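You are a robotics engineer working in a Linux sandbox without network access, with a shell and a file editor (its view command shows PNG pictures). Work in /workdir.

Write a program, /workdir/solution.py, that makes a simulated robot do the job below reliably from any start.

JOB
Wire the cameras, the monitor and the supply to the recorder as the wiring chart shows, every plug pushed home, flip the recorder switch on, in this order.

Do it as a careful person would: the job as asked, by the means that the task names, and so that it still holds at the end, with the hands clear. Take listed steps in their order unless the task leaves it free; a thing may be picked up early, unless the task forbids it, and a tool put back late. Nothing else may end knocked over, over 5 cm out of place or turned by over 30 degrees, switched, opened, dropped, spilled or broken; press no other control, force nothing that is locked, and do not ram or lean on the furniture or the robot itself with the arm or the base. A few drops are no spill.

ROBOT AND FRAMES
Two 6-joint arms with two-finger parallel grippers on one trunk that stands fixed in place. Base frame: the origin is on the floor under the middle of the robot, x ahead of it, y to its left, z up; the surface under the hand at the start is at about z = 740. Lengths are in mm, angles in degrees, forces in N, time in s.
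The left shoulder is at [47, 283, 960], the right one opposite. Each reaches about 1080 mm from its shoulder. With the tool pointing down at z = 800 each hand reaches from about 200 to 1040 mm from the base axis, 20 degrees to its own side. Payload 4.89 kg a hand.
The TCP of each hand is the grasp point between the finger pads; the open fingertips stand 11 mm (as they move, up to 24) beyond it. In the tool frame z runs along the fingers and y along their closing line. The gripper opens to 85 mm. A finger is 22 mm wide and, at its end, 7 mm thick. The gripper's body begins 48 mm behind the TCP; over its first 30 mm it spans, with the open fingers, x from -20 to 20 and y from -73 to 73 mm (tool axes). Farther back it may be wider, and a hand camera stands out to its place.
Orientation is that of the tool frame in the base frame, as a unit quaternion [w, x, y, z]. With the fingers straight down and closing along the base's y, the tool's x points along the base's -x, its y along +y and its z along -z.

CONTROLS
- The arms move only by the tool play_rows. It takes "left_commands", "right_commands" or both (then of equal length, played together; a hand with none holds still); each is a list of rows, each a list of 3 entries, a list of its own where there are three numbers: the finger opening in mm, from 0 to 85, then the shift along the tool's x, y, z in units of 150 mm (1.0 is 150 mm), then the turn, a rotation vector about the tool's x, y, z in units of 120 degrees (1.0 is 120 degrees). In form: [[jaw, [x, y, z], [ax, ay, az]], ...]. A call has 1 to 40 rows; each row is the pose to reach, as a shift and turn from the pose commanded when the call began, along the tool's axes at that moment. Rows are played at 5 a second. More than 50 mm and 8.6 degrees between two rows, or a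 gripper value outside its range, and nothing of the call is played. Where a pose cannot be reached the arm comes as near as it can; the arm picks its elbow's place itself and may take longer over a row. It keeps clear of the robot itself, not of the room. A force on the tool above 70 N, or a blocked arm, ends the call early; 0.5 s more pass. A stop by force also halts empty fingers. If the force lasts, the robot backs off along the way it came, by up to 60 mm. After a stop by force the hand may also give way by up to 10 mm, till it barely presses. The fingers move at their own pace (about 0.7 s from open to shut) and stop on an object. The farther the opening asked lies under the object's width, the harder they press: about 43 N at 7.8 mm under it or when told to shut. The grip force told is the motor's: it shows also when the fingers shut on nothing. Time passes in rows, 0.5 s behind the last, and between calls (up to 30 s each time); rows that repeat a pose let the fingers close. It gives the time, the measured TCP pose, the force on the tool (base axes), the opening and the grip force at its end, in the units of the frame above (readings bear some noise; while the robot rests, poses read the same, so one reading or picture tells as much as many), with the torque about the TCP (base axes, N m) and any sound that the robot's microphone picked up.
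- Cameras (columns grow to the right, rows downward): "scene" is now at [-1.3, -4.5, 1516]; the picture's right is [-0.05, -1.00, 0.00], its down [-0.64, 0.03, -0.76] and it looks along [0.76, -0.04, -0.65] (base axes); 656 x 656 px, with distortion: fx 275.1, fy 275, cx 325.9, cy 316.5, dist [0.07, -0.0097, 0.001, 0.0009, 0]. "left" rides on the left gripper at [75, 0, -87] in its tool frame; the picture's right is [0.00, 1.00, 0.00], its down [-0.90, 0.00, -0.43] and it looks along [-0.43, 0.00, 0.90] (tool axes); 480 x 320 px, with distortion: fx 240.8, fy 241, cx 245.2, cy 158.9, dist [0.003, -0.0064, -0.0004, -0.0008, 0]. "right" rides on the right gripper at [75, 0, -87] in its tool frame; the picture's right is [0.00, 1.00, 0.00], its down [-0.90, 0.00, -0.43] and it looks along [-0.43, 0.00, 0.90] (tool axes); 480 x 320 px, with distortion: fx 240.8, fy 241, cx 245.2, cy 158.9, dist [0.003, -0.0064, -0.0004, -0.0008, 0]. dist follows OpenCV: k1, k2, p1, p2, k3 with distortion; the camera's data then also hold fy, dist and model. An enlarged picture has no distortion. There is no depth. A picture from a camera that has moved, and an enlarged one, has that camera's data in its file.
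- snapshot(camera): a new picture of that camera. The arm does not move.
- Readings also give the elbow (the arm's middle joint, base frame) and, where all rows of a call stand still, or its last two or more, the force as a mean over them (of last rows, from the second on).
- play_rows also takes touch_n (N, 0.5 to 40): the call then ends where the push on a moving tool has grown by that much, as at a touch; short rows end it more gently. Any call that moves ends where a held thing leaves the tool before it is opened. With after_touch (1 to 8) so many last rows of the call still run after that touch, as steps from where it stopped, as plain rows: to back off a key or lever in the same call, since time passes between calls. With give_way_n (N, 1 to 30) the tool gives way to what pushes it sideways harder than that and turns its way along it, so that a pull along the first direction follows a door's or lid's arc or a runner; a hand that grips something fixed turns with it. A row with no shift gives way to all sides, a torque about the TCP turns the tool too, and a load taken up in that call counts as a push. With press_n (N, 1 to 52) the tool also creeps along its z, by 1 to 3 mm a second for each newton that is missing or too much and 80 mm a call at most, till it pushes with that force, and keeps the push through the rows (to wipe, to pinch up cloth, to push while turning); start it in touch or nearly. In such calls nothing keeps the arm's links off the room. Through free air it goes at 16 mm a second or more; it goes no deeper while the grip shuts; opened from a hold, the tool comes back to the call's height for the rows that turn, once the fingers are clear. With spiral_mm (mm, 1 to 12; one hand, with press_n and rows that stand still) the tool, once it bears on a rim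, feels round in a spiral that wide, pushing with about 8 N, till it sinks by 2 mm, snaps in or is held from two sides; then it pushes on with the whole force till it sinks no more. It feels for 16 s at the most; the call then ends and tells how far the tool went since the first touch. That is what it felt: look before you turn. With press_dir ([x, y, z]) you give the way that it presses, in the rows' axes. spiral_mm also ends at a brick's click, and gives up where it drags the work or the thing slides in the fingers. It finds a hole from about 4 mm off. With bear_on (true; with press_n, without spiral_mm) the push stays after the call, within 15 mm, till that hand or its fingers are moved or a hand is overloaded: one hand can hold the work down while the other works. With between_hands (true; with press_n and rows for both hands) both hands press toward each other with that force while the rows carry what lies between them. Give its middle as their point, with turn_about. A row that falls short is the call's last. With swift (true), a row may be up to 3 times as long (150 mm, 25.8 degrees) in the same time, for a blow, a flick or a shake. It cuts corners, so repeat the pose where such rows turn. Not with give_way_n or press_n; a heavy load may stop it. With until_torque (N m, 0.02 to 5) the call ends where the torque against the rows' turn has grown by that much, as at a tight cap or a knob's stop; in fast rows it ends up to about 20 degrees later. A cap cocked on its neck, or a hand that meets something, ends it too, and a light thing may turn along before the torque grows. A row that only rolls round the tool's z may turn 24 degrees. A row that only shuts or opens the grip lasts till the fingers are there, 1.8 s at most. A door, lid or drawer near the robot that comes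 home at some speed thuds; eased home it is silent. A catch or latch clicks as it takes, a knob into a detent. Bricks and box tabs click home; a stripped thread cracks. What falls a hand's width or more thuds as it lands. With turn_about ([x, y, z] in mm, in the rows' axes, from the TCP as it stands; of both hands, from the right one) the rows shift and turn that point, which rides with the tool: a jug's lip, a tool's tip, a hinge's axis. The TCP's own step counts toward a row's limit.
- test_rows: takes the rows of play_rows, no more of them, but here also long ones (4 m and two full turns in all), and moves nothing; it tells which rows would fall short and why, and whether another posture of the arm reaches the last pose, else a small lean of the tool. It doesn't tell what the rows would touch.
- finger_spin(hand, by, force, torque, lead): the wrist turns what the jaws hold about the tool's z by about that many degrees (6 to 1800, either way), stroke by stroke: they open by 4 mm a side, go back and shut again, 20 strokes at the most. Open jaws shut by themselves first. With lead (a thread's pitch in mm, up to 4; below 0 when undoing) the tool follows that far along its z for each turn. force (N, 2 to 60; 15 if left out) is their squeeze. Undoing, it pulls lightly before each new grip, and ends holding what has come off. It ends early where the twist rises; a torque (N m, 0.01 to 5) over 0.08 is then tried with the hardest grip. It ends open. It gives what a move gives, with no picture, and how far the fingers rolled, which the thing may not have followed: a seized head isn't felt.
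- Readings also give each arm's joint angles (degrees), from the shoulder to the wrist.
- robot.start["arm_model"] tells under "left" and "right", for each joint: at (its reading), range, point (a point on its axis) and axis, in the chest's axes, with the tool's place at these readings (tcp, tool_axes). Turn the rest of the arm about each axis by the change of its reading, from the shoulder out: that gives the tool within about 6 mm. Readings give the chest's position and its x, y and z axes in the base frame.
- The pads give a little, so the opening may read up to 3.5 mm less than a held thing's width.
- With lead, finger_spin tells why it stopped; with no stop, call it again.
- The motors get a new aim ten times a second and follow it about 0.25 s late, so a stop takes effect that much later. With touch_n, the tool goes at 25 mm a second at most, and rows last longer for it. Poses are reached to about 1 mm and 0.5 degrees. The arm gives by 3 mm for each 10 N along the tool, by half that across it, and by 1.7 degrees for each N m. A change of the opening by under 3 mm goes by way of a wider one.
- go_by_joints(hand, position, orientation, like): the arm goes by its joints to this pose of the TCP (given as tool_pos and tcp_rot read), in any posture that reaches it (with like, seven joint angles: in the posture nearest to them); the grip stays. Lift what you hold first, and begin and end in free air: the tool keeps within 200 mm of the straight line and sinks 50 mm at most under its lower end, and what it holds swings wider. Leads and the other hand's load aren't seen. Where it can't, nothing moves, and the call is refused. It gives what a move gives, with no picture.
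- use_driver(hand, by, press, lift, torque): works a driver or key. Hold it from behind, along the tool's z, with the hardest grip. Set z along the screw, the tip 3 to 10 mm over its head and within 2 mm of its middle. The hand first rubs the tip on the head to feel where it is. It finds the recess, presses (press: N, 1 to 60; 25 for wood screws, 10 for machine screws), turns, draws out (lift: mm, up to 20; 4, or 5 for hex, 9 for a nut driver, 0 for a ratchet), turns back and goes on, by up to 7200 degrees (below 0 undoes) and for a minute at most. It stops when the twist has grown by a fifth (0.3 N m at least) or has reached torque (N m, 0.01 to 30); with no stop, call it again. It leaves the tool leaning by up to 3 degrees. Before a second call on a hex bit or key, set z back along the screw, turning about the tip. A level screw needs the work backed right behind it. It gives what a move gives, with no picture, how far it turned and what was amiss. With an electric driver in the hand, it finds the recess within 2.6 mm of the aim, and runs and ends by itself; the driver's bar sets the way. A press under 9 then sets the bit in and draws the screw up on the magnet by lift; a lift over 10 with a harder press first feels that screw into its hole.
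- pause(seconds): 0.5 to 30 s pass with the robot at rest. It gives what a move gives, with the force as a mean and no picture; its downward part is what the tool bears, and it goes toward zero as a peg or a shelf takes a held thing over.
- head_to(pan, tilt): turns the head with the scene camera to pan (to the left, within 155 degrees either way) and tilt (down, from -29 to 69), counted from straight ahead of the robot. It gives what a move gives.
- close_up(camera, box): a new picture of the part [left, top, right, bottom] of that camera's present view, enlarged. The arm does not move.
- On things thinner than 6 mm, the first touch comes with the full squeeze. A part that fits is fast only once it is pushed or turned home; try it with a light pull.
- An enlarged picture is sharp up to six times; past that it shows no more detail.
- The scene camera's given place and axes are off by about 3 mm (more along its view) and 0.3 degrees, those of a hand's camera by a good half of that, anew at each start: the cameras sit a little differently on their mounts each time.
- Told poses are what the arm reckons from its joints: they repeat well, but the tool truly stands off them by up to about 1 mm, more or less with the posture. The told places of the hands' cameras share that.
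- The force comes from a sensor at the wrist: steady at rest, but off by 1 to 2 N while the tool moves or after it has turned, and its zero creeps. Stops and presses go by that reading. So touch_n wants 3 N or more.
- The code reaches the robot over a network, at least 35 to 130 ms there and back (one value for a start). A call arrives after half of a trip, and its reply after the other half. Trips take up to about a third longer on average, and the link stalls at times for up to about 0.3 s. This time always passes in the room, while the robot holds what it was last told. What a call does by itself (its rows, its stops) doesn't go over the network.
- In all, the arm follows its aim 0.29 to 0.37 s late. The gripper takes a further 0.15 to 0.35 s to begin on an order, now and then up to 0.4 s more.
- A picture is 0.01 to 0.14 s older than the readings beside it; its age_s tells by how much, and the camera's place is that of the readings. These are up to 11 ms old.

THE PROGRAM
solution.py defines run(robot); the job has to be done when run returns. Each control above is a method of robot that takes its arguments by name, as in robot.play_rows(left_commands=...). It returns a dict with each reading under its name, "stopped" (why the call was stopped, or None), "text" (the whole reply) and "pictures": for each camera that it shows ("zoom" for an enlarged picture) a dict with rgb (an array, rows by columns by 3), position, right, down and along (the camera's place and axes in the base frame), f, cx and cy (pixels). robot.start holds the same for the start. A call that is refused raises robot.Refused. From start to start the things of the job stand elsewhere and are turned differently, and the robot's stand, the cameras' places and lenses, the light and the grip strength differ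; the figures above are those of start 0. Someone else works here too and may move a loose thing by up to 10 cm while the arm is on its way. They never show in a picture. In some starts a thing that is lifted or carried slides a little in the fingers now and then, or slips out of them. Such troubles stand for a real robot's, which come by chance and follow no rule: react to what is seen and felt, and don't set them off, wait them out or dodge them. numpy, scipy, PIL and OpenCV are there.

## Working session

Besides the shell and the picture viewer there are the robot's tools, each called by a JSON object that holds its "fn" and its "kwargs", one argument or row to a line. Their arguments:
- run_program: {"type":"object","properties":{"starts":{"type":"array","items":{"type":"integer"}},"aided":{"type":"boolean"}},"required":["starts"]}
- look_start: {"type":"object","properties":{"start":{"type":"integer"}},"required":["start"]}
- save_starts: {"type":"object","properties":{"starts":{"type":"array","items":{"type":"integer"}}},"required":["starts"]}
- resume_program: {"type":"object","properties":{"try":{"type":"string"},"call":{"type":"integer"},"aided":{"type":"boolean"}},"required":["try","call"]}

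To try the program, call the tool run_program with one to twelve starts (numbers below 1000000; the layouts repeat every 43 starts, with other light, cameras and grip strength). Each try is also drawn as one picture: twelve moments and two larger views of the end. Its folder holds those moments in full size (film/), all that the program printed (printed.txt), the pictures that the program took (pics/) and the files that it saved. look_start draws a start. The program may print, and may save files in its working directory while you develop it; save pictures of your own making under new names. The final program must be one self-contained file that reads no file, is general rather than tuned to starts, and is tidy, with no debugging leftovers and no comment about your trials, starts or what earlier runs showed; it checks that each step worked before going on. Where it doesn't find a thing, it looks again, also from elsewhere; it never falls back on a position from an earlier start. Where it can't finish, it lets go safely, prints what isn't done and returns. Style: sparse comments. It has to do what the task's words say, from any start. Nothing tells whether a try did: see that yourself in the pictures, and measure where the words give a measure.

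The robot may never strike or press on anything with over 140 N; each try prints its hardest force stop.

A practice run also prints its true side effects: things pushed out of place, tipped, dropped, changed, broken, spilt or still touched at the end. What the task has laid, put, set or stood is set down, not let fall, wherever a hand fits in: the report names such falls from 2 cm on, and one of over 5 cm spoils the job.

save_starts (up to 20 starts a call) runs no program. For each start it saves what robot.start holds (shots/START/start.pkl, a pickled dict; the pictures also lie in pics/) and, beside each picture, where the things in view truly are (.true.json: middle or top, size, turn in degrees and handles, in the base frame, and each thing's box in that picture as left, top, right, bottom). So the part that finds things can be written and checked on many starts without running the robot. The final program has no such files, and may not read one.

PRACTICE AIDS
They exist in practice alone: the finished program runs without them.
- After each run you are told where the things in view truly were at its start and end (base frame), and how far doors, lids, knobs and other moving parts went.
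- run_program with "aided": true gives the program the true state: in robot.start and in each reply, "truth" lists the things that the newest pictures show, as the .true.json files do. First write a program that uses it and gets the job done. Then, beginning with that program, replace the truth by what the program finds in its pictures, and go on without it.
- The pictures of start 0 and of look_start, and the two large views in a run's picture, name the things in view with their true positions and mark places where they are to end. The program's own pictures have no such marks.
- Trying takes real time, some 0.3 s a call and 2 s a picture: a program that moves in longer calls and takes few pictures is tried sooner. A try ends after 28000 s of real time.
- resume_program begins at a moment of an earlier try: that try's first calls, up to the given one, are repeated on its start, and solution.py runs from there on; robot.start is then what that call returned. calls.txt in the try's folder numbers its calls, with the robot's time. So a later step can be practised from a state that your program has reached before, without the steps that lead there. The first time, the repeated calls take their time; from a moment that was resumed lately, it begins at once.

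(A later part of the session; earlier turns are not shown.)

```bash
cd /workdir; cat src/d_plan.py
```

```text
# ---------------------------------------------------------------- planning

class Grip:
    """How a plug is taken: the tool's lean, where the fingertips sit along and above it, and the gap a side."""

    def __init__(self, pitch, along=-1.5, lift=0.0, gap=7.0):
        self.pitch, self.along, self.lift, self.gap = pitch, along, lift, gap

    def opening(self, plug):
        return plug.kind.width + 2 * self.gap

    def pose(self, plug):
        pitch = self.pitch + (plug.rise if abs(plug.rise) > 4 else 0.0)
        axes = tool(plug.yaw, pitch)
        tips = plug.point(self.along)
        tips[2] = self.lift + max(TABLE + 1.2 + 11 * abs(np.sin(np.radians(pitch))),
                                  tips[2] - plug.kind.height / 2 + 11 * np.sin(np.radians(self.pitch)))
        return tips - FINGER * axes[:, 2], axes

    def held(self, plug):
        return plug.into(*self.pose(plug))


def holding(held, plug):
    """The tool pose that brings the held plug to that plug's pose."""
    axes = plug.axes @ held.axes.T
    return plug.middle - axes @ held.middle, axes


def obstruction(views, position, axes, width, opening):
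    """How much of other things (mm3) the fingers would meet on their way down and shut."""
    sides = np.arange(width / 2 + 2.2, opening / 2 + 7, 1.5)
    points = grid(span(11.25, 1.5), np.append(sides, -sides), [FINGER]).reshape(-1, 3)
    weights = np.where(np.abs(points[:, 1]) > opening / 2 + 3.5, 0.4, 1.0)
    heights = np.arange(2.5, 40, 1.5)
    columns = (position + points @ axes.T)[:, None] + heights[:, None] * UP
    return 1.5 ** 3 * (filled(views, columns) * np.where(heights > 16, 0.5, 1.0)).sum(1) @ weights


def dragged(joints, links, paths):
    """Where a chain comes to lie when a hand draws it along each path, the hand's last place first."""
    chain = np.repeat(np.vstack([joints[0], joints])[:, None], len(paths), 1)
    for hand in subdivided(np.moveaxis(paths, 1, 0), 16):
        chain[0], height = hand[:, :2], hand[:, 2:].sum(1)
        leash = np.sqrt(links[0] ** 2 - height ** 2) - 0.12 * height
        for n, link in enumerate([leash, *links[1:]]):
            gap = chain[n + 1] - chain[n]
            chain[n + 1] = chain[n] + gap * np.minimum(1, link / (np.hypot(*gap.T) + 1e-6))[:, None]
    return chain


def subdivided(points, parts):
    return np.concatenate([np.linspace(a, b, parts + 1)[1:] for a, b in zip(points, points[1:])])


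def awkwardness(places, room, yaws=0.0):
    """How hard a plug would be to take at these places: 0 for easy, 1 and more for hard."""
    x, y = np.moveaxis(places, -1, 0)
    return (ramp(room, 34, 8) + 1.5 * ramp(x, -80, -35) + ramp(np.abs(wrap(yaws)), 100, 140)
            + 3 * ramp(-x, TABLE_DEPTH - 70, TABLE_DEPTH - 25) + 3 * ramp(np.abs(y), TABLE_HALF - 70, TABLE_HALF - 35))


class End:
    """A loose plug with the cable behind it, its socket, and the place of the lead's other plug."""

    def __init__(self, plug, place, strand, socket, other):
        self.plug, self.colour, self.place, self.strand, self.socket = plug, plug.colour, place, strand, socket
        self.other = strand.places[-1] if other is None else other


class Planner:
    """Chooses the next move from the last look at the table.

    A plug must not be lifted while a wired lead lies across its cable, or it would pull that lead out;
    it is first drawn free along the table.
    """
    CARRY = 56.0  # height of a plug before the sockets: over those that are in

    def __init__(self, rig):
        self.rig = rig
        self.row, self.rows, self.plan = None, {}, None  # rows: the row as each hand's camera sees it
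        self.wired = {}  # socket: colour
        self.mishaps = []  # what went wrong, with which lead, where

    def count(self, what, colour, place=None):
        return sum(w == what and c == colour and (place is None or np.linalg.norm(p - place) < 22)
                   for w, c, p in self.mishaps)

    def other_leads(self, colour):
        """The other leads: those with a plug in a socket, and the loose ones."""
        wired = set(self.wired.values()) - {colour}
        return wired, set(COLOURS) - wired - {colour}

    def anchor(self, colour):
        """Where that lead's cable leaves a plug that is in its socket, or None."""
        return next((np.array([-2 * BODY - RELIEF, SOCKETS[socket], SOCKET_HEIGHT])
                     for socket in self.wired if self.wired[socket] == colour), None)

    def fits(self, hand, position, axes, opening):
        return self.rig.reaches(hand, position, axes) and clear_of_devices(self.row, position, axes, opening)

    def placed(self, colour, place, yaw=0.0, height=None):
        height = PLUG_KIND[colour].height / 2 if height is None else height
        return Plug(colour, self.row.to_base([*place, height]), frame(self.row.yaw + yaw))

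    def seated(self, colour, socket, gap=None, hand=None):
        """The plug's pose with its nose that far before the socket, or else home."""
        row = self.rows.get(hand, self.row)
        out = 0.0 if gap is None else PLUG_KIND[colour].nose[0] + gap
        return Plug(colour, row.socket(socket) - (BODY + out) * row.ahead, row.axes)

    def hover_poses(self, hand, point, yaw):
        """Poses from which the hand's camera looks down on the point: from above, then from the sides."""
        def best(shifts):
            poses = ((position + shift * heading(yaw + 90), axes) for shift in shifts for pitch in (0, 10, 20, 30)
                     for distance in (205, 250)
                     for position, axes in [viewpoint(point, yaw, pitch, distance, pitch + 13)])
            return next((pose for pose in poses if self.fits(hand, *pose, 60)), None)

        above = best([0])
        return above and [pose for pose in (above, best([100, 60]), best([-100, -60])) if pose]

    def suits(self, hand, grip, plug, goal):
        """Whether that hand can take the plug with that grip and bring it to the goal."""
        position, axes = grip.pose(plug)
        there, there_axes = holding(grip.held(plug), goal)
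        return (all(self.fits(hand, position + z * UP, axes, grip.opening(plug)) for z in (0, 55))
                and all(self.rig.reaches(hand, there + z * UP, there_axes) for z in (0, 25))
                and clear_of_devices(self.row, there, there_axes, plug.kind.width, 0))

    def best_hand(self, plug, goal):
        """The hand that brings the plug to the goal with the least lean, and that lean."""
        hands = sorted(SIDE, key=lambda hand: -SIDE[hand] * (plug.middle[1] + goal.middle[1]))
        return next(((hand, pitch) for pitch in (12, 18, 24, 30) for hand in hands
                     if self.suits(hand, Grip(pitch), plug, goal) and self.hover_poses(hand, plug.middle, plug.yaw)),
                    (None, None))

    def free_places(self, colour, wanted):
        """Places at which a plug could be laid down, the best first."""
        places = grid(np.arange(-330, -60, 6), span(TABLE_HALF - 70, 6))
        cost = (np.linalg.norm(places - wanted, axis=2)
                + 400 * awkwardness(places, self.plan.room(set(COLOURS) - {colour}, places)))
        if self.anchor(colour) is not None:
            cost += 20 * np.maximum(np.linalg.norm(places - self.anchor(colour)[:2], axis=2) - 0.85 * LEAD, 0)
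        best = np.flatnonzero(cost == ndimage.minimum_filter(cost, 3))
        return places.reshape(-1, 2)[best[np.argsort(cost.ravel()[best])]]

    def loose_plugs(self, colour, count):
        """The plugs of that lead that lie on the table, from left to right; doubtful ones if there are no others."""
        plugs = []
        for plug in self.plan.plugs(colour):
            x, y = self.plan.place(plug.middle)
            at_socket = x > -45 and any(c == colour and abs(y - SOCKETS[s]) < 30 for s, c in self.wired.items())
            plug.score -= 0.3 * at_socket + 0.2 * self.count("missing", colour, (x, y))
            if plug.score > 0.65 and self.plan.place(plug.tip())[0] < 8:
                plugs.append(plug)
        plugs.sort(key=lambda plug: -plug.score)
        note("loose", colour, [(*self.plan.place(p.middle), p.yaw, 100 * p.score) for p in plugs[:4]])  #D
        plugs = [plug for plug in plugs[:count] if plug.score > 0.85] or plugs[:1]
        return sorted(plugs, key=lambda plug: -self.plan.place(plug.middle)[1])

    def ends(self, colour, sockets):
        """The lead's loose ends, the one that leads the way first."""
        free = sorted((s for s in sockets if s not in self.wired), key=lambda s: -SOCKETS[s])
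        plugs = self.loose_plugs(colour, len(free))
        places = [self.plan.place(plug.middle) for plug in plugs]
        if plugs and np.mean([SOCKETS[s] for s in free]) < np.mean(places, 0)[1]:
            free, plugs, places = free[::-1], plugs[::-1], places[::-1]
        others = [self.anchor(colour)[:2]] if len(free) == 1 else places[::-1] if len(plugs) == 2 else [None]
        ends = [End(plug, place, self.plan.strand(plug), socket, other)
                for plug, place, socket, other in zip(plugs, places, free, others)]
        return ends or ([self.hidden_end(colour, free[0])] if len(free) == 1 else [])

    def hidden_end(self, colour, socket):
        """For a plug that doesn't show: a stand-in, straight on from where its cable is last seen."""
        anchor = self.anchor(colour)
        places = self.plan.follow(colour, self.plan.apparent_place(self.row.to_base(anchor)), 180, LEAD)
        yaw = bearing(places[-1] - places[-3])
        runs = np.arange(Strand.STEP, LEAD - Strand.STEP * len(places), Strand.STEP)
        places = np.vstack([places, places[-1] + runs[:, None] * heading(yaw)[:2]])[::-1]
        place = places[0] + (BODY + RELIEF) * heading(yaw)[:2]
        plug = self.placed(colour, place, yaw)
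        return End(plug, place, Strand(self.plan, plug, places), socket, anchor[:2])

    def next_lead(self, leads, tries):
        """The first lead of the order in which the fewest plugs are lifted from under a lead or buried under one."""
        ends = {colour: self.ends(colour, sockets) for colour, sockets in leads.items()}

        def harm(first, then):
            low, high = sorted(SOCKETS[s] for s in leads[first])
            middle, half = [0, (low + high) / 2], [290 - 0.28 * (high - low), (high - low) / 2 + 10]
            inside = [np.linalg.norm((np.vstack([end.place, end.strand.places[:30]]) - middle) / half, axis=1) < 1
                      for end in ends[then]]
            return (sum(0.6 * part.any() + 0.5 * part.mean() for part in inside)
                    + sum(1.3 for end in ends[first] if end.strand.under({then})))

        harms = {pair: harm(*pair) for pair in itertools.permutations(leads, 2)}
        note("order", [(a[0] + b[0], h) for (a, b), h in harms.items() if h])  #D
        return min(itertools.permutations(leads),
                   key=lambda order: sum(harms[pair] for pair in itertools.combinations(order, 2))
                   + 0.4 * tries[order[0]] - 3 * (order[0] in self.wired.values()) + 5 * (not ends[order[0]]))[0]

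    def ties(self, end):
        """The wired leads that keep this plug from being lifted."""
        wired, _ = self.other_leads(end.colour)
        return end.strand.under(wired) or (wired if self.count("tied", end.colour, end.place) else set())

    def route(self, end, goal):
        """Ways (x, y, height) for a carried plug, the best first, and whether each drags the lead's other plug.

        They rise high, so that the cable is peeled off the table and comes to lie on top of the other leads.
        """
        start, last, anchor = end.place, self.plan.place(goal.middle), self.anchor(end.colour)
        turn = last[1] - 140 * heading(goal.yaw - self.row.yaw)[1]
        shapes = grid([230, 150, 90], [-230, -170, -300], [0, 70 * np.sign(last[1] - start[1])]).reshape(-1, 3)
        paths = np.array([[(*start, 45), (lane, start[1], height), (lane, turn + beyond, 0.87 * height),
                           (*last, self.CARRY)] for height, lane, beyond in shapes])
        cost = np.abs(shapes - [230, -230, 0]) @ [1 / 70, 1 / 300, 1 / 300]
        if anchor is not None:
            away = paths[:, 1:3] - anchor
            paths[:, 1:3] = anchor + away * np.minimum(1, (LEAD - 80) / np.linalg.norm(away, axis=2, keepdims=True))
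            return [(paths[n], False) for n in np.argsort(cost)]
        other = dragged([end.other], [LEAD + 10], paths)[1]
        moved = ramp(np.linalg.norm(other - end.other, axis=1), 0, 40)
        cost += moved * awkwardness(other, self.plan.room(set(COLOURS) - {end.colour}, other))
        return [(paths[n], moved[n] > 0) for n in np.argsort(cost)]

    def plan_take(self, end):
        """The hand that takes the plug and its goal: the socket, or a place where the other hand can go on."""
        home = self.seated(end.colour, end.socket)
        hand, _ = self.best_hand(end.plug, home)
        if hand:
            return hand, home, True
        yaw = 45 * np.sign(SOCKETS[end.socket] - end.place[1])
        for place in self.free_places(end.colour, [-300, -self.row.origin[1]])[:12]:
            spot = self.placed(end.colour, place, yaw)
            hand, _ = self.best_hand(end.plug, spot)
            if hand and np.linalg.norm(place - end.place) > 40 and self.best_hand(spot, home)[0]:
                return hand, spot, False
        return None

    def pinches(self, end, longest):
        """Clear points of the cable, as (cost, index on the strand): the best one of each stretch."""
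        plan, strand, colour = self.plan, end.strand, end.colour
        wired, loose = self.other_leads(colour)
        pads = grid(span(15, 3), [-17, -14, -11, -8, -5.5, 5.5, 8, 11, 14, 17]).reshape(-1, 2)
        points = np.array([place + pads @ frame(yaw)[:2, :2].T for place, yaw in zip(strand.places, strand.yaws)])
        cost = (strand.runs / 600 + 12 * plan.at(np.max(list(plan.maps.values()), 0), points).mean(1)
                + 4 * ramp(strand.seen, 0.6, 0.2) + 2 * ramp(plan.room(wired, strand.places), 26, 12)
                + ramp(plan.room(loose, strand.places), 22, 10)
                + [1.5 * self.count("pinch", colour, place) for place in strand.places]
                + 9 * ((strand.runs < 10) | (strand.runs > longest) | (strand.places[:, 0] < 18 - TABLE_DEPTH)))
        best = (first + cost[first:first + 5].argmin() for first in range(0, len(cost), 5))
        return [(cost[n], n) for n in best if cost[n] < 6]

    def pull_ways(self, end, n):
        """Ways for a hand that has pinched the cable at that index, as (cost, path, turn of the hand)."""
        plan, strand, colour = self.plan, end.strand, end.colour
        place, run, yaw, anchor = strand.places[n], strand.runs[n], strand.yaws[n], self.anchor(colour)
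        wired, loose = self.other_leads(colour)
        ties = self.ties(end) | strand.under(wired, LEAD)
        firsts = [place - step * heading(way)[:2] for way in (yaw, 0) for step in (25, 90, 160)]
        lasts = grid(np.arange(-360, -100, 32), place[1] + span(400, 40)).reshape(-1, 2)
        paths = np.array([[place, np.clip(first, [-460, 30 - TABLE_HALF], [-60, TABLE_HALF - 30]), last]
                          for first in firsts for last in lasts if abs(last[1]) < TABLE_HALF - 30])
        joints = np.vstack([strand.places[n:3:-8], end.place]) if n > 3 else np.vstack([place, end.place])
        near = dragged(joints[1:], np.linalg.norm(np.diff(joints, axis=0), axis=1), paths)
        joints = np.vstack([strand.places[n + 8::8], end.other])
        links = np.full(len(joints), 8 * Strand.STEP)
        links[-1] = LEAD + BODY + RELIEF - run - links[:-1].sum()
        far = dragged(joints, links, paths)
        plugs = near[-1]
        lifted = subdivided(np.concatenate([near[::-1], far[1:-1][:max(0, int((LIFTED - run) / links[0]))]]), 8)
        track = subdivided(np.moveaxis(paths, 1, 0), 70)
        legs = np.diff(paths, axis=1)
        lengths = np.linalg.norm(legs, axis=2)
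        own = np.linalg.norm(subdivided(far, 4) - plugs, axis=2).min(0)

        def meets(colours, places, gap=5.5):
            return (plan.room(colours, places) < gap).any(0)

        cost = (2 * awkwardness(plugs, plan.room(wired | loose, plugs), bearing(plugs - near[-2]))
                + 3 * meets(ties, lifted) + 0.4 * meets(wired, lifted) + 0.5 * meets(loose, lifted)
                + 6 * meets(ties, track) + 0.5 * meets(wired, track) + 0.5 * meets(loose, track, 8)
                + 0.6 * ramp(own, 28, 8) + 1.5 * ramp(np.linalg.norm(far[-1] - plugs, axis=1), 50, 25)
                + 3 * (np.linalg.norm(plugs - end.place, axis=1) < 40) + lengths.sum(1) / 900
                + ramp(-(legs[:, 0] * legs[:, 1]).sum(1) / (lengths[:, 0] + 1), 0, 50))
        if anchor is None:
            moved = ramp(np.linalg.norm(far[-1] - end.other, axis=1), 0, 40)
            cost += 0.7 * moved * awkwardness(far[-1], plan.room(wired | loose, far[-1]))
        else:
            cost += 12 * (np.linalg.norm(paths[:, 1:] - anchor[:2], axis=2).max(1) > LEAD - run - 25)
        turns = wrap(bearing(near[1] - near[0]) - yaw)
        return [(cost[k], paths[k], turns[k]) for k in np.argsort(cost)[:40] if cost[k] < 12]

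    def plan_pull(self, end, roll=0.0):
        """The cost, the hand and the tool's poses (at the pinch, then on) for drawing the plug to a free place."""
        ways = sorted(((pinch + cost, n, path, turn) for pinch, n in self.pinches(end, 25 if roll else LEAD - 80)
                       for cost, path, turn in self.pull_ways(end, n)), key=lambda way: way[0])
        for cost, n, path, turn in ways:
            point, yaw = self.row.to_base([*path[0], CABLE]), end.strand.yaws[n]
            for hand, flip, pitch in itertools.product(sorted(SIDE, key=lambda hand: -SIDE[hand] * point[1]),
                                                       (0, 180) if abs(yaw) < 110 else (180, 0), (0, 10, 20)):
                first = wrap(self.row.yaw + yaw + flip)
                last = np.clip(first + turn, -120, 120)
                poses = [(self.row.to_base([*place, 0]) - FINGER * axes[:, 2], axes) for place, axes in
                         zip(path, (tool(first, pitch), tool(first, pitch), tool(last, pitch, -roll if flip else roll)))]
                if (all(self.fits(hand, position + z * UP, axes, 15) for position, axes in poses for z in (0, 40))
                        and self.hover_poses(hand, point, first)):
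                    return cost, hand, poses
        return None
```

```bash
cd /workdir; cat src/b_vision.py
```

```text
# ---------------------------------------------------------------- pictures

class View:
    """A picture with its camera, and colour maps that are measured against the table's hue."""

    def __init__(self, picture, table_hue=None):
        self.rgb, self.position = picture["rgb"], np.array(picture["position"], float)
        self.axes = np.array([picture["right"], picture["down"], picture["along"]], float)
        self.focal = np.array([picture["f"], picture.get("fy", picture["f"])], float)
        self.centre = np.array([picture["cx"], picture["cy"]], float)
        self.dist = picture.get("dist")
        self.size = np.array(self.rgb.shape[1::-1])
        self.table_hue, self.maps = table_hue, {}
        log = np.log(cv2.GaussianBlur(self.rgb.astype(np.float32), (0, 0), 0.7) + 4.0)
        self.light = log.mean(2)
        self.hue = log[..., ::2] - log[..., 1:2]

    def project(self, points):
        local = (np.asarray(points, float) - self.position) @ self.axes.T
        x, y = np.moveaxis(local[..., :2] / np.maximum(local[..., 2:], 1.0), -1, 0)
        if self.dist is not None:
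            k1, k2, p1, p2, k3 = self.dist
            r = np.minimum(x * x + y * y, 3.0)
            gain = 1 + r * (k1 + r * (k2 + r * k3))
            x, y = x * gain + 2 * p1 * x * y + p2 * (r + 2 * x * x), y * gain + p1 * (r + 2 * y * y) + 2 * p2 * x * y
        return np.stack([x, y], -1) * self.focal + self.centre

    def shows(self, points, margin=0):
        pixels = self.project(points)
        return np.all((pixels >= margin) & (pixels <= self.size - 1 - margin), -1)

    def scale(self, point):
        """Pixels to the mm at a point."""
        return self.focal[0] / ((point - self.position) @ self.axes[2])

    def sample(self, image, points, outside=0.0):
        return lookup(image, self.project(points), outside)

    def measure_table_hue(self, points):
        pixels = self.project(points)[self.shows(points)].astype(int)
        hues = self.hue[pixels[:, 1], pixels[:, 0]]
        middle = np.median(hues, 0)
        for _ in range(3):
            near = np.abs(hues - middle).max(1)
            middle = np.median(hues[near <= max(0.05, np.percentile(near, 20))], 0)
        self.table_hue = middle
        return middle

    def colour(self, name):
        """How much each pixel looks like that lead, from 0 to 1; "plain" is grey, black or metal."""
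        if not self.maps:
            self.maps = self.colour_maps()
        return self.maps[name]

    def colour_maps(self):
        hue = self.hue - np.float32(self.table_hue)
        strength = np.linalg.norm(hue, axis=2)
        direction = np.degrees(np.arctan2(hue[..., 1], hue[..., 0]))
        maps = {}
        for name, middle, width, least in (("red", 0, 35, 0.2), ("yellow", -82, 28, 0.22),
                                           ("green", -155, 35, 0.16), ("blue", 125, 28, 0.36)):
            maps[name] = ramp(strength, least, least + 0.2) * ramp(np.abs(wrap(direction - middle)), width + 10, width)
        dull = 1 - np.max(list(maps.values()), 0)
        cool = hue[..., 1] - hue[..., 0]
        reach = int(np.clip(34 * self.scale(self.position + 0.9 * self.range() * self.axes[2]) / 4, 3, 60)) | 1
        small = cv2.resize(self.light, None, fx=0.25, fy=0.25, interpolation=cv2.INTER_AREA)
        ground = cv2.morphologyEx(small, cv2.MORPH_CLOSE, np.ones((reach, reach), np.uint8))
        shade = cv2.resize(ground, tuple(self.size)) - self.light
        plain = ramp(cool, 0.03, 0.15) * ramp(np.abs(wrap(direction - 115)), 75, 55) * dull
        maps["black"] = ramp(shade + 2 * np.clip(cool, -0.2, 0.15), 0.6, 0.95) * dull
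        maps["grey"] = ramp(cool, 0.07, 0.2) * plain * ramp(shade, 0.95, 0.7)
        maps["plain"] = plain
        maps["any"] = np.max([image for image in maps.values()], 0)
        maps["dark"] = np.clip(1.25 * (1 - np.exp(-shade)), 0, 1)
        return {name: image.astype(np.float32) for name, image in maps.items()}

    def range(self):
        return (self.position[2] - TABLE) / max(-self.axes[2, 2], 0.5)


def lookup(image, pixels, outside=0.0):
    values = ndimage.map_coordinates(image, [pixels[..., 1].ravel(), pixels[..., 0].ravel()], order=1, cval=outside)
    return values.reshape(pixels.shape[:-1])


def find_row(view):
    """Matches the row's pattern of dark and light fronts; gives its pose and the match."""
    points, tones = [], []

    def patch(middle, half, x, z, tone):
        for y in np.linspace(middle - half, middle + half, max(2, int(half / 4.5))):
            for t in (0.0, 0.5, 1.0):
                points.append((x[0] + t * (x[1] - x[0]), y, z[0] + t * (z[1] - z[0])))
                tones.append(tone)

    for middle, half in ((SOCKETS["supply"], 37), (0, 130), (SOCKETS["monitor"], 37)):
        patch(middle, half, (0, 0), (5, 28), -1.0)
        patch(middle, half, (-8, -22), (0, 0), 0.8)
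    for name in CAMERAS:
        patch(SOCKETS[name], 36, (0, 0), (5, 28), 0.8)
    patch(30, 100, (25, 100), (62, 62), -1.0)
    for middle in (-150, 150):
        patch(middle, 6, (-5, 15), (0, 0), 0.8)
    points, tones = np.array(points), np.array(tones) - np.mean(tones)

    def best(xs, ys, yaws):
        places = grid(xs, ys, [TABLE]).reshape(-1, 3)
        results = []
        for yaw in yaws:
            light = view.sample(view.light, places[:, None] + points @ frame(yaw).T, 4.0)
            light -= light.mean(1, keepdims=True)
            match = light @ tones / np.linalg.norm(tones) / (np.linalg.norm(light, axis=1) + 1e-3)
            results.append((match.max(), *places[match.argmax(), :2], yaw))
        return max(results)

    match, x, y, yaw = best(np.arange(600, 1050, 14.0), span(280, 14), span(16, 2))
    for size in (1.0, 0.3):
        match, x, y, yaw = best(x + size * span(14, 2), y + size * span(14, 2), yaw + size * span(2, 0.4))
    return Row(x, y, yaw), match


def socket_outline(kind, grow):
    """Points round a socket's plate, in the row's axes."""
    half = np.array(kind.plate) / 2 + grow
    if kind.is_round:
        turn = np.radians(np.arange(0, 360, 11.25))
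        flat = np.stack([np.cos(turn), np.sin(turn)], 1) * half
    else:
        along = np.linspace(-0.85, 0.85, 8)
        flat = np.concatenate([np.stack([along * kind.plate[0] / 2, np.full(8, s * half[1])], 1) for s in (-1, 1)]
                              + [np.stack([np.full(8, s * half[0]), along * kind.plate[1] / 2], 1) for s in (-1, 1)])
    return np.insert(flat, 0, 0.0, axis=1)


def find_sockets(view, row, names, reach):
    """The level shift of the row that fits these sockets' rims best, and the rims' contrast."""
    def contrast(shifts):
        total = 0.0
        for name in names:
            blur = max(0.0, 1.0 / view.scale(row.socket(name)) - 0.15)
            inner, rim, outer = (
                view.sample(view.light, row.socket(name) + shifts[:, None]
                            + socket_outline(SOCKET_KIND[name], grow) @ row.axes.T)
                for grow in (-0.5 - blur, 0.3, 1.1 + blur))
            edge = rim - inner if name in CAMERAS else rim - (inner + outer) / 2
            if name in CAMERAS:
                edge = np.minimum((edge + outer - inner) / 2, edge + 0.1)
            total = total + np.tanh(edge / 0.4).mean(1)
        return total / len(names)

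    shift = np.zeros(3)
    for size, step in ((reach, 0.35), (0.5, 0.1)):
        shifts = shift + grid(span(size * 1.4, step * 1.4), span(size, step), [0]).reshape(-1, 3) @ row.axes.T
        scores = contrast(shifts)
        shift = shifts[scores.argmax()]
    return shift, scores.max()


def read_letters(patches):
    """Reads the last dark mark in each patch of light values; every letter occurs once."""
    glyphs = {letter: [float(c == "#") for c in rows.replace(" ", "")] for letter, rows in LETTERS.items()}
    matches = []
    for patch in patches:
        labels, _ = ndimage.label(patch < (patch.min() + np.percentile(patch, 70)) / 2)
        boxes = [box for box in ndimage.find_objects(labels)
                 if 0.3 < len(patch[box]) / len(patch) < 0.95 and patch[box].shape[1] > 0.4 * len(patch[box])]
        if not boxes:
            raise Trouble("a letter is not legible")
        mark = cv2.resize(-patch[max(boxes, key=lambda box: box[1].stop)], (7, 7), interpolation=cv2.INTER_AREA)
        matches.append({letter: np.corrcoef(mark.ravel(), glyph)[0, 1] for letter, glyph in glyphs.items()})
    letters = max(itertools.permutations(LETTERS), key=lambda order: sum(m[c] for m, c in zip(matches, order)))
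    note("letters", letters, [100 * m[c] for m in matches for c in m])  #D
    if sorted(m[c] for m, c in zip(matches, letters))[1] < 0.4:
        raise Trouble("the letters are not legible")
    return letters


def read_chart(view, row):
    """For each channel, from the top: the colour of its lead and the letter of its camera."""
    bottom = view.project(row.to_base([135, 0, 62]))[1]
    bars = []
    for colour in COLOURS[:4]:
        labels, count = ndimage.label(view.colour(colour)[:int(bottom)] > 0.5)
        pixels = np.argwhere(labels == np.bincount(labels.ravel())[1:].argmax() + 1)[:, ::-1] if count else []
        if len(pixels) < 300:
            raise Trouble(f"the chart's {colour} lead is not in view")
        line = np.polyfit(*pixels.T, 1)
        bars.append((pixels[:, 1].mean(), colour, [(x, np.polyval(line, x)) for x in np.percentile(pixels[:, 0], [1, 99])]))
    _, colours, ends = zip(*sorted(bars))
    # On the chart, a bar runs from 0 to 1 and the rows are 1 apart.
    to_picture, _ = cv2.findHomography(grid(range(4), [0, 1])[..., ::-1].reshape(-1, 2), np.reshape(ends, (-1, 2)))
    zones = [grid(n + np.linspace(-0.58, 0.32, 40), np.linspace(1.55, 1.9, 70))[..., ::-1].copy() for n in range(4)]
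    return zip(colours, read_letters([lookup(view.light, cv2.perspectiveTransform(zone, to_picture), 5.0)
                                      for zone in zones]))


def sticker(view, row, camera):
    """The light values on a camera's sticker."""
    zone = grid([0], SOCKETS[camera] - np.arange(14, 40.5, 0.5), np.arange(31, 8, -0.5))[0]
    return view.sample(view.light, row.to_base(zone)).T


class Plan:
    """Maps of the leads on the table, put together from some views. Its places are (x, y) in the row's axes."""
    CELL, HEIGHT = 1.5, 4.5

    def __init__(self, views, row, around=None):
        self.views, self.row, self.rooms = views, row, {}
        low, high = np.array([2 - TABLE_DEPTH, 6 - TABLE_HALF]), np.array([-9, TABLE_HALF - 6])
        if around is not None:
            low, high = np.maximum(low, self.place(around) - 90), np.minimum(high, self.place(around) + 90)
        self.corner = low
        points = row.to_base(grid(*map(np.arange, low, high, [self.CELL] * 2), [self.HEIGHT])[:, :, 0])
        pixels = [view.project(points).astype(np.float32) for view in views]
        best = np.argmin([np.abs(p / view.size - 0.5).max(2) for p, view in zip(pixels, views)], 0)
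        self.maps = {colour: np.choose(best, [cv2.remap(view.colour(colour), p, None, cv2.INTER_LINEAR)
                                              for p, view in zip(pixels, views)]) for colour in COLOURS}

    def place(self, point):
        return self.row.to_row(point)[..., :2]

    def apparent_place(self, point):
        """Where a point above the table shows in the maps."""
        eye = self.views[0].position
        return self.place(eye + (point - eye) * (eye[2] - TABLE - self.HEIGHT) / (eye[2] - point[2]))

    def at(self, image, places, outside=0.0):
        return lookup(image.T, (np.asarray(places) - self.corner) / self.CELL, outside)

    def room(self, colours, places):
        """The distance from these places to the nearest of those leads, up to 99."""
        key = frozenset(colours)
        if key not in self.rooms:
            taken = np.zeros(self.maps["red"].shape, bool)
            for colour in colours:
                taken |= ndimage.binary_opening(self.maps[colour] > 0.35, np.ones((2, 2)))
            self.rooms[key] = np.minimum(cv2.distanceTransform(np.uint8(~taken), cv2.DIST_L2, 5), 66) * self.CELL
        return self.at(self.rooms[key], places, 99)

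    def fill(self, plug):
        """The share of that plug's body that shows in its colour."""
        view = min(self.views, key=lambda view: np.abs(view.project(plug.middle) / view.size - 0.5).max())
        points = plug.middle + grid(span(10, 2), span(4, 2), [4]) @ plug.axes.T
        return view.sample(view.colour(BODY_MAP[plug.colour]), points).mean()

    def plugs(self, colour):
        """Plugs of that colour that lie on the table, the best first."""
        kind, image = PLUG_KIND[colour], self.maps[colour]
        blobs = cv2.GaussianBlur(image, (0, 0), 0.3 * kind.width / self.CELL)
        peaks = np.argwhere((blobs == ndimage.maximum_filter(blobs, 9)) & (blobs > 0.4))
        peaks = sorted(peaks, key=lambda p: -blobs[tuple(p)])[:14]
        half, front = kind.width / 2, BODY + (kind.nose[0] if colour in ("grey", "black") else 0)
        parts = [(grid(span(10, 4), [2 - half, 0, half - 2]), 1.0),
                 (grid([-17, -21, -25, -30, -35], [0]), 0.45),
                 (grid([front + 8, front + 12, front + 17], [-3, 0, 3]), -0.6),
                 (grid([-8, 0, 8], [-half - 6, half + 6]), -0.6),
                 (grid([-26, -32], [-9, 9]), -0.4)]
        points = np.concatenate([p.reshape(-1, 2) for p, _ in parts])
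        weights = np.concatenate([np.full(p.size // 2, w / (p.size // 2)) for p, w in parts])
        yaws = np.arange(-180, 180, 6.0)
        turned = np.array([points @ frame(yaw)[:2, :2].T for yaw in yaws])
        found = []
        for peak in peaks:
            places = self.corner + (peak + grid(span(6, 1), span(6, 1)).reshape(-1, 2)) * self.CELL
            scores = self.at(image, places[:, None, None] + turned) @ weights
            i, j = np.unravel_index(scores.argmax(), scores.shape)
            found.append(Plug(colour, self.row.to_base([*places[i], kind.height / 2]), frame(self.row.yaw + yaws[j]),
                              scores[i, j]))
        plugs = []
        for plug in sorted(found, key=lambda p: -p.score):
            if plug.score > 0.6 and all(np.linalg.norm(plug.middle - p.middle) > 14 for p in plugs):
                plugs.append(plug)
        return plugs

    def follow(self, colour, start, yaw, length):
        """Places along that cable, a step apart, from the start on as far as it shows."""
        others = np.max([image for name, image in self.maps.items() if name != colour], 0)
        likely = np.maximum(cv2.GaussianBlur(self.maps[colour], (0, 0), 0.8), 0.4 * others)
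        paths, ways, scores = start[None, None], np.radians([yaw]), np.zeros(1)
        turns = np.radians(span(30, 6))
        for _ in range(int(length / Strand.STEP)):
            ways = (ways[:, None] + turns).ravel()
            parents = np.repeat(np.arange(len(paths)), len(turns))
            ends = paths[parents, -1] + Strand.STEP * np.stack([np.cos(ways), np.sin(ways)], 1)
            scores = (scores[:, None] - 2.5 * turns ** 2).ravel() + self.at(likely, ends)
            order = np.argsort(-scores)
            keys = np.column_stack([ends / 1.5, ways / 0.15]).round()[order]
            keep = order[np.sort(np.unique(keys, axis=0, return_index=True)[1])[:120]]
            paths, ways, scores = np.concatenate([paths[parents[keep]], ends[keep, None]], 1), ways[keep], scores[keep]
        return paths[0, :max(np.cumsum(self.at(likely, paths[0]) - 0.3).argmax() + 1, 3)]

    def strand(self, plug):
        start = self.place(plug.point(-BODY - RELIEF))
        return Strand(self, plug, self.follow(plug.colour, start, plug.yaw - self.row.yaw + 180, 0.8 * LEAD))


class Strand:
    """A piece of cable from a plug's sleeve on, and the leads that lie across it or across the plug."""
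    STEP = 6.0

    def __init__(self, plan, plug, places):
        self.places, self.runs = places, self.STEP * np.arange(len(places))
        self.yaws = bearing(-np.gradient(ndimage.gaussian_filter1d(places, 1.0, axis=0, mode="nearest"), axis=0))
        runs = np.arange(-2 * BODY - RELIEF - plug.kind.nose[0], self.runs[-1], 1.0)
        fine = np.column_stack([np.interp(runs, np.append(runs[0], self.runs), values)
                                for values in np.vstack([plan.place(plug.tip()), places]).T])
        seen = {name: plan.at(image, fine) for name, image in plan.maps.items()}
        self.seen = np.interp(self.runs, runs, seen[plug.colour])
        self.covers = []
        for name, other in seen.items():
            labels, count = ndimage.label((other > 0.45) & (other > seen[plug.colour] + 0.2))
            for part in (np.flatnonzero(labels == n + 1) for n in range(count)):
                ring = fine[part[len(part) // 2]] + np.linspace(9, 16, 3)[:, None, None] * RING
                aside = np.linalg.norm(ring[:, :, None] - fine, axis=3).min(2) > 4.5
                if len(part) > 1 and (plan.at(plan.maps[name], ring) * aside).max(1).mean() > 0.4:
                    self.covers.append((runs[part[-1]], name, fine[part[-1]]))

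    def under(self, colours, within=LIFTED):
        """Those of these leads that lie across the piece next to the plug."""
        return {name for run, name, _ in self.covers if name in colours and run < within}


def plug_parts(kind):
    """Corner points of the convex parts of a plug: body, nose, sleeve and the cable's beginning."""
    def tube(ends):
        turn = np.radians(np.arange(0, 360, 22.5))
        return np.concatenate([np.stack([np.full(16, x), r * np.cos(turn), r * np.sin(turn)], 1) for x, r in ends])

    def box(x, width, height):
        return grid([x], [-width / 2, width / 2], [-height / 2, height / 2]).reshape(-1, 3)

    ball = grid(*[[0, 0.4, 1]] * 3).reshape(-1, 3)[1:]
    ball = np.unique((ball / np.linalg.norm(ball, axis=1, keepdims=True)).round(3), axis=0)
    core = np.array([BODY, kind.width / 2, kind.height / 2]) - kind.corner
    body = (grid(*[[-1, 1]] * 3).reshape(-1, 1, 3) * (core + kind.corner * ball)).reshape(-1, 3)
    length, width, height = kind.nose
    end = BODY + length
    if kind.is_round:
        nose = tube([(BODY, width / 2), (end - 1, width / 2), (end, width / 2 - 1)])
    else:
        nose = np.concatenate([box(BODY, width, height), box(end - 1.3, width, height), box(end, width - 2, height - 2)])
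    back = -BODY - RELIEF
    return body, nose, tube([(-BODY, 4.6), (back, 3.1)]), tube([(back, CABLE), (back - 8, CABLE)])


def plug_outline(view, plug):
    """Points of the plug, in its own axes, that lie on its outline, their normals in the picture and their part."""
    parts = plug_parts(plug.kind)
    flat = [view.project(plug.middle + part @ plug.axes.T).astype(np.float32) for part in parts]
    hulls = [cv2.convexHull(f, returnPoints=False)[:, 0] for f in flat]
    pitch = 1.2 * view.scale(plug.middle)
    points, normals, owners = [], [], []
    for n, (part, pixels, hull) in enumerate(zip(parts[:3], flat, hulls)):
        ring = np.append(hull, hull[0])
        run = np.concatenate([[0], np.cumsum(np.linalg.norm(np.diff(pixels[ring], axis=0), axis=1))])
        others = [flat[m][hulls[m]] for m in range(4) if m != n and (n, m) != (0, 1)]
        for s in np.arange(pitch / 2, run[-1], pitch):
            i = np.searchsorted(run, s) - 1
            t = (s - run[i]) / (run[i + 1] - run[i])
            a, b = ring[i], ring[i + 1]
            along = (pixels[b] - pixels[a]) / (run[i + 1] - run[i])
            normal, pixel = np.array([along[1], -along[0]]), pixels[a] + t * (pixels[b] - pixels[a])
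            beyond = tuple(map(float, pixel + 0.6 * pitch * normal))
            if all(cv2.pointPolygonTest(other, beyond, False) < 0 for other in others):
                on_nose = n == 0 and cv2.pointPolygonTest(flat[1][hulls[1]], beyond, False) >= 0
                points.append(part[a] + t * (part[b] - part[a]))
                normals.append(normal)
                owners.append("seam" if on_nose else ("body", "nose", "sleeve")[n])
    return np.array(points), np.array(normals), np.array(owners)


def outline_edges(view, plug, reach):
    """For each outline point: the point, its normal, the pixel of the edge found near it and that edge's strength."""
    points, normals, owners = plug_outline(view, plug)
    keep = owners != ("seam" if plug.colour == "grey" else "nose")
    points, normals = points[keep], normals[keep]
    pixels = view.project(plug.middle + points @ plug.axes.T)
    scale = view.scale(plug.middle)
    width = max(3, int(1.0 * scale / 0.5))
    steps = span(int(reach * scale) + width * 0.5, 0.5)
    lines = pixels[:, None] + steps[:, None] * normals[:, None]
    profile = lookup(view.colour(BODY_MAP[plug.colour]), lines, np.nan)
    total = np.cumsum(np.nan_to_num(profile), 1)
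    drop = (2 * total[:, width:-width] - total[:, :-2 * width] - total[:, 2 * width:]) / width
    steps = steps[width:-width] + 0.25
    best = (drop - 0.15 * (steps / (reach * scale)) ** 2).argmax(1)
    strength = drop[np.arange(len(best)), best]
    edges = pixels + steps[best, None] * normals
    for other in COLOURS[:4]:
        if other != plug.colour:
            strength = strength * (1 - 0.7 * lookup(view.colour(other), edges + 0.8 * scale * normals))
    strength[np.isnan(profile).any(1)] = 0
    return points, normals, edges, np.clip(strength, 0, 1)


def fit_plug(views, plug, spread, first_reach=5):
    """Fits the plug's outline in these views. spread: how far it may be from the guess, along and about its axes.

    The score of the result is the share of the outline that lies on a clear edge.
    """
    spread = np.array(spread, float)

    def moved(change):
        return Plug(plug.colour, plug.middle + plug.axes @ change[:3],
                    plug.axes @ Rotation.from_rotvec(change[3:], degrees=True).as_matrix())

    def misses(change, found):
        now = moved(change)
        return np.concatenate([((view.project(now.middle + points @ now.axes.T) - targets) * normals).sum(1)
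                               / view.scale(now.middle) for view, (points, normals, targets, _) in zip(views, found)])

    change = np.zeros(6)
    for reach in (first_reach, 4, 2.5, 1.5, 1.0, 1.0):
        found = [outline_edges(view, moved(change), reach) for view in views]
        strength = np.concatenate([f[3] for f in found])
        for _ in range(4):
            miss = misses(change, found)
            slopes = np.stack([(misses(change + 0.1 * e, found) - miss) / 0.1 for e in np.eye(6)], 1)
            weight = strength ** 2 / (1 + (miss / (0.3 * reach)) ** 2) ** 2 / (0.5 * max(reach, 1.5)) ** 2
            change -= np.linalg.solve(slopes.T @ (weight[:, None] * slopes) + np.diag(spread ** -2),
                                      slopes.T @ (weight * miss) + change / spread ** 2)
    result = moved(change)
    result.score = float(np.mean((np.abs(misses(change, found)) < 0.6) & (strength > 0.3)))
    return result


def fit_cable(views, colour, point, yaw):
    """The point and the yaw of the cable that runs near that point, and how clearly it shows."""
    places = point * [1, 1, 0] + grid([0], span(15, 0.75), TABLE + np.arange(CABLE, 36, 1.5)).reshape(-1, 3) @ frame(yaw).T
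    pattern = grid(span(12, 3), [-5.5, -1.2, 0, 1.2, 5.5], [0]).reshape(-1, 3)
    weights = np.where(np.abs(pattern[:, 1]) > 3, -0.4 / 18, 1 / 27)
    results = []
    for turn in yaw + span(30, 5):
        points = places[:, None] + pattern @ frame(turn).T
        scores = np.mean([view.sample(view.colour(colour), points) @ weights for view in views], 0)
        scores -= 0.003 * (places[:, 2] - TABLE)
        results.append((scores.max(), tuple(places[scores.argmax()]), turn))
    score, place, yaw = max(results)
    return np.array(place), yaw, score


def filled(views, points):
    """How surely a lead fills these points: it must show there in every view."""
    return ramp(np.min([view.sample(view.colour("any"), points) for view in views], 0), 0.3, 0.6)
```

```bash
cd /workdir; cat src/z_dev.py dv.py tr.sh t4.py; ls runs/012_start10 runs/012_start10/film | head -40
```

```text
# ---- development only
import pickle, time, json
LOG = []
SPY = [None]
class Spy:
    def __init__(s, robot): s.r = robot; s.start = robot.start; s.Refused = getattr(robot, 'Refused', KeyError); s.n = 0; s.truth = None; SPY[0] = s; s.t = 0
    def __getattr__(s, name):
        f = getattr(s.r, name)
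        def g(**k):
            r = f(**k); s.n += 1; s.truth = r.get('truth', s.truth); s.t = r.get('t', s.t); return r
        return g
def fmt(a):
    if isinstance(a, str): return a
    if isinstance(a, (bool, np.bool_)) or a is None: return str(a)
    if hasattr(a, '__iter__') and np.ndim(a if isinstance(a, np.ndarray) else [0]): return '[' + ' '.join(fmt(x) for x in a) + ']'
    return f'{a:.1f}'.replace('.0', '') if abs(a) >= 1 or a == 0 else f'{a:.2f}'
def put(item):
    with open('log.pkl', 'ab') as f: pickle.dump(item, f)
def say(line):
    with open('trace.txt', 'a') as f: f.write(line + '\n')
def note(*a): say(f'#{SPY[0].n} ' + ' '.join(fmt(x) for x in a))
def note_move(rig, h, o):
    p, R = rig.pose(h)
    extra = [l[:200] for l in rig.reply['text'].split('\n') if not l.startswith(('left_', 'right_', 'chest', 'head', 't:', 'left joints', 'right joints', 'stops so'))]
    say(f'   .{SPY[0].n} ' + ' '.join(fmt(x) for x in (rig.reply['t'], h[0], p, tool_angles(R), 'F', np.array(rig.reply[h + '_wrist_force']), 'w', rig.width(h), *extra)))
def note_view(rig, cam, v):
    put(dict(kind='view', n=SPY[0].n, cam=cam, hue=v.table_hue, position=v.position, pose=rig.pose(cam) if cam in SIDE else None, width=rig.width(cam) if cam in SIDE else None, truth=SPY[0].truth))
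def note_plug(tag, p, prior=None):
    put(dict(kind='plug', n=SPY[0].n, tag=tag, colour=p.colour, middle=p.middle, axes=p.axes, score=p.score))
    err = ''
    T = [t for t in SPY[0].truth or [] if t['name'] == p.colour + ' plug']
    if T:
        c = p.point((p.kind.nose[0] - 10) / 2); t = min(T, key=lambda t: np.linalg.norm(c - t['centre']))
        err = ['err', c - t['centre'], wrap(p.yaw - t['yaw'] - 90), t['tilt']]
    note(tag, p.middle, (p.yaw, p.rise, p.roll), round(100 * p.score), err, '' if prior is None else ['moved', p.tip() - prior.tip()])
"""dev helpers over run folders"""
from lib import mont,load,pickle,json
import glob,os,sys
exec(''.join(open(f).read() for f in sorted(glob.glob('/workdir/src/[a-c]*_*.py'))))
np.set_printoptions(precision=1,suppress=True,linewidth=200)
def log(run):
    out=[]
    with open(f'runs/{run}/log.pkl','rb') as f:
        while True:
            try: out.append(pickle.load(f))
            except EOFError: return out
def view(run,e):
    v=View(load(e['file']),e['hue']); v.position=e['position']; v.n=e['n']; v.e=e; return v
def views(run):
    E=[e for e in log(run) if e['kind']=='view']; F=sorted(glob.glob(f'runs/{run}/pics/*_zoom.png'),key=lambda f:int(f.split('/')[-1].split('_')[0]))
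    assert len(E)==len(F),(len(E),len(F))
    for e,f in zip(E,F): e['file']=f[:-4]
    return {e['n']:e for e in E}
def getrow(run):
    l=[l for l in open(f'runs/{run}/trace.txt') if ' row ' in l[:12]][0].replace('[',' ').replace(']',' ').split()
    a=[float(x) for x in l[2:]]; return Row((a[5]+a[9])/2,(a[6]+a[10])/2,a[4])
def draw(v,p,im=None,col=(255,0,255)):
    im=v.rgb.copy() if im is None else im
    pts,n,o=plug_outline(v,p)
    for u in v.project(p.middle+pts@p.axes.T): cv2.circle(im,tuple(int(round(a*4)) for a in u),3,col,-1,shift=2)
    return im
def plan(vs,row,s=1.25):
    P=row.to_base(grid(np.arange(60,-420,-s),np.arange(600,-600,-s),[3])[:,:,0]); out=0
    U=[v.project(P).astype(np.float32) for v in vs]; best=np.argmin([np.abs(u/v.size-.5).max(2) for u,v in zip(U,vs)],0)
    return np.choose(best[...,None],[cv2.remap(v.rgb,u,None,cv2.INTER_CUBIC) for u,v in zip(U,vs)])
class Lazy:
    def __init__(s,run,E): s.run,s.E=run,E
    def get(s): return [view(s.run,e) for e in s.E]
def surveys(run):
    V=views(run); sc=[n for n in V if V[n]['cam']=='scene']
    if run<'012': ns=sc[3:][::3]
    else: ns=[int(l.split()[0][1:])-2 for l in open(f'runs/{run}/trace.txt') if l.split()[1:2]==['survey']]
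    return [(n,Lazy(run,[V[n+k] for k in range(3)])) for n in ns if n+2 in V]
if __name__=='__main__':
    run=sys.argv[2]
    if sys.argv[1]=='s':
        row=getrow(run); S=surveys(run)
        if len(sys.argv)>3: S=eval('S['+sys.argv[3]+']')
        print([n for n,_ in S]); mont([(n,plan(vs.get(),row)) for n,vs in S],cols=2 if len(S)<=6 else 3 if len(S)<=15 else 4,w=900 if len(S)<=6 else 620 if len(S)<=15 else 480,gain=1.3)
    else:
        it=[]
        for a in sys.argv[2:]:
            if '_' in a: run=a; V=views(run); L=log(run); continue
            v=view(run,V[int(a)]); im=v.rgb.copy()
            for e in L:
                if e['kind']=='plug' and e['n']==v.n and sys.argv[1]=='d': draw(v,Plug(e['colour'],e['middle'],e['axes']),im)
            it.append((run[9:]+':'+a,im))
        mont(it,cols=min(4,len(it)),w=480 if len(it)>2 else 800,gain=1.3)
#!/bin/bash
awk -v a=$2 -v b=$3 '{n=$1; gsub(/[#.]/,"",n); if (n+0>=a && n+0<=b) print}' /workdir/runs/$1/trace.txt | cut -c1-${4:-190}
# planner dry run on logged surveys:  python t4.py run:n[:colour] ...
exec(open("dv.py").read().split("if __name__")[0])
import time,re
exec(open('solution.py').read())
QUIET=('loose',)
say=lambda l:None if any(q in l for q in QUIET) else print('  ',l[3:150]); put=lambda x:None
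class R: start=pickle.load(open('shots/0/start.pkl','rb'))
Spy(R)
chart = {"red": ("ch1", "camera2"), "yellow": ("ch2", "camera3"), "green": ("ch3", "camera1"), "blue": ("ch4", "camera4"),"grey": ("video", "monitor"), "black": ("power", "supply")}
OLD=dict(zip('ABCD',CAMERAS)); OWNER={s:c for c in chart for s in chart[c]}
def state(run,n):
    w={};cur=None;nxt=None
    for l in open(f'runs/{run}/trace.txt'):
        if l[0]!='#': continue
        a=l.split(); k=int(a[0][1:])
        if k>n:
            if a[1]=='==': nxt=a[3]; break
            continue
        if a[1]=='socket': cur=OLD.get(a[2],a[2])
        if a[1]=='pressed' and a[2]=='True': w[cur]=OWNER[cur]
    return w,nxt
it=[];cache={}
def test(run,n,colour=None):
    if run not in cache:
        row=getrow(run); S=surveys(run); sh=find_sockets(S[0][1].get()[1],row,['power',*CHANNELS,'video'],12)[0] if run<'012' else 0
        cache[run]=row,S,sh
    row,S,sh=cache[run]; n,vs=S[n] if n<=0 else min(S,key=lambda s:abs(s[0]-n)); vs=vs.get()
    for v in vs: v.position=v.position-sh
    j=Job(R); j.row=row; j.plan=Plan(vs,row); j.wired,nxt=state(run,n+2)
    im=np.ascontiguousarray(plan(vs,row)); px=lambda p:(int((600-p[1])/1.25),int((60-p[0])/1.25))
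    def line(P,c):
        for a,b in zip(P,P[1:]): cv2.line(im,px(a),px(b),c,1)
    def fetch(end,hand,goal,home):
        g=j.seated(end.colour,end.socket,65) if home else goal; p=j.route(end,g)[0][0]; line(p,(255,255,255))
        if j.anchor(end.colour) is None: cv2.circle(im,px(dragged([end.other],[490],p[None])[1,0]),8,(255,255,255),2)
        print('   -> fetch',hand,end.socket,home)
    def pull(end,hand,poses):
        P=np.array([j.plan.place(p+FINGER*a[:,2]) for p,a in poses]); line(P,(255,0,255)); cv2.circle(im,px(P[0]),5,(255,0,255),2)
        st=end.strand; n=np.linalg.norm(st.places-P[0],axis=1).argmin(); J=np.vstack([st.places[n:3:-8],end.place]) if n>3 else np.vstack([P[0],end.place])
        near=dragged(J[1:],np.linalg.norm(np.diff(J,axis=0),axis=1),P[None])[:,0]; J=np.vstack([st.places[n+8::8],end.other]); L=np.full(len(J),48.); L[-1]=503-st.runs[n]-L[:-1].sum()
        far=dragged(J,L,P[None])[:,0]; line(near,(0,255,255)); line(far,(0,160,255)); cv2.circle(im,px(near[-1]),7,(0,255,255),2); cv2.circle(im,px(far[-1]),7,(0,160,255),1)
        print('   -> pull',hand,'run',st.runs[n],[round(tool_angles(a)[0]) for p,a in poses])
    j.fetch,j.pull=fetch,pull
    t=time.time(); print('---',run,n,end=' ')
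    W={c:s for c,s in chart.items() if s[1] in CAMERAS and not set(s)<=set(j.wired)}
    colour=colour or (j.next_lead(W,Counter()) if not j.wired else nxt); print(colour)
    try: j.advance(colour,chart[colour])
    except Trouble as e: print(e)
    if time.time()-t>6: print(round(time.time()-t,1),'s')
    it.append((run[9:]+':'+str(n)+colour,im))
if __name__=='__main__':
    for a in sys.argv[1:]:
        a=a.split(':'); r,s=a[0].split('_'); test(f'{r}_start{s}',int(a[1]),*a[2:])
    mont(it,cols=3,w=660,gain=1.2)
runs/012_start10:
calls.txt
film
film.png
log.pkl
pics
printed.txt
solution.py
trace.txt

runs/012_start10/film:
00_0s.png
01_24s.png
02_60s.png
03_85s.png
04_110s.png
05_143s.png
06_173s.png
07_241s.png
08_293s.png
09_366s.png
10_444s.png
11_553s.png
```

```bash
cd /workdir; grep -n -E "==|!!" runs/012_start9/trace.txt | cut -c1-150 | head -50; python dv.py s 012_start9 :12
```

```text
21:#18 == fetch red left camera2
52:#44 == fetch red left ch1
84:#65 == fetch yellow left camera3
94:#74 !! the yellow plug is not clearly seen
103:#79 == pull yellow left [[-288.1 5.8 39.2 -0 0] [-307.5 -10 39.2 -0 0] [-296 -74.2 69.1 -0 0]]
123:#97 == fetch yellow right camera3
133:#106 !! the yellow plug is not clearly seen
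142:#111 == pull yellow left [[-230.4 5.5 54 -0 0] [-255.4 5.5 54 -0 0] [-328 -194.5 -111 -0 0]]
163:#129 == pull yellow left [[-259.5 58.4 5.1 -0 0] [-284.4 56.2 5.1 -0 0] [-360 18.4 21.2 -0 0]]
183:#147 == fetch yellow left ch2
218:#173 == fetch yellow right camera3
254:#200 == fetch green left ch3
262:#207 !! other leads lie too near the green plug
271:#212 == pull green left [[-264.6 118 27.9 -0 0] [-286.7 106.3 27.9 -0 0] [-360 -42 62.2 -0 0]]
291:#230 == fetch green left camera1
318:#251 == fetch green left ch3
347:#276 !! the green plug has slipped in the fingers
356:#283 == fetch green left ch3
385:#308 !! the green plug has slipped in the fingers
394:#315 == fetch green left ch3
423:#340 !! the green plug has slipped in the fingers
435:#347 == fetch green left ch3
464:#372 !! the green plug has slipped in the fingers
473:#379 == fetch green left ch3
502:#404 !! the green plug has slipped in the fingers
511:#411 == fetch green left ch3
540:#436 !! the green plug has slipped in the fingers
549:#443 == fetch green left ch3
578:#468 !! the green plug has slipped in the fingers
587:#475 == fetch green left ch3
616:#500 !! the green plug has slipped in the fingers
625:#507 == fetch green left ch3
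654:#532 !! the green plug has slipped in the fingers
667:#539 == fetch blue right ch4
698:#565 == fetch blue right camera4
727:#586 == fetch green left ch3
735:#593 !! other leads lie too near the green plug
743:#598 == pull green left [[-154.5 18.1 100.7 10 0] [-179.5 18.1 100.7 10 0] [-357.9 178.6 120 10 0]]
762:#616 == fetch green left ch3
776:#629 !! the grip on the green plug reads 19.3 mm
784:#634 == pull green left [[-322.7 151 103.3 10 0] [-328.4 175.4 103.3 10 0] [-357.9 191.5 120 10 0]]
803:#652 == fetch green right ch3
832:#677 !! the green plug has slipped in the fingers
841:#684 == fetch green left ch3
854:#696 !! the left hand stopped in row 3 (left hand): the held thing left the tool
[16, 42, 63, 77, 95, 109, 127, 145, 171, 198, 210, 228]
```

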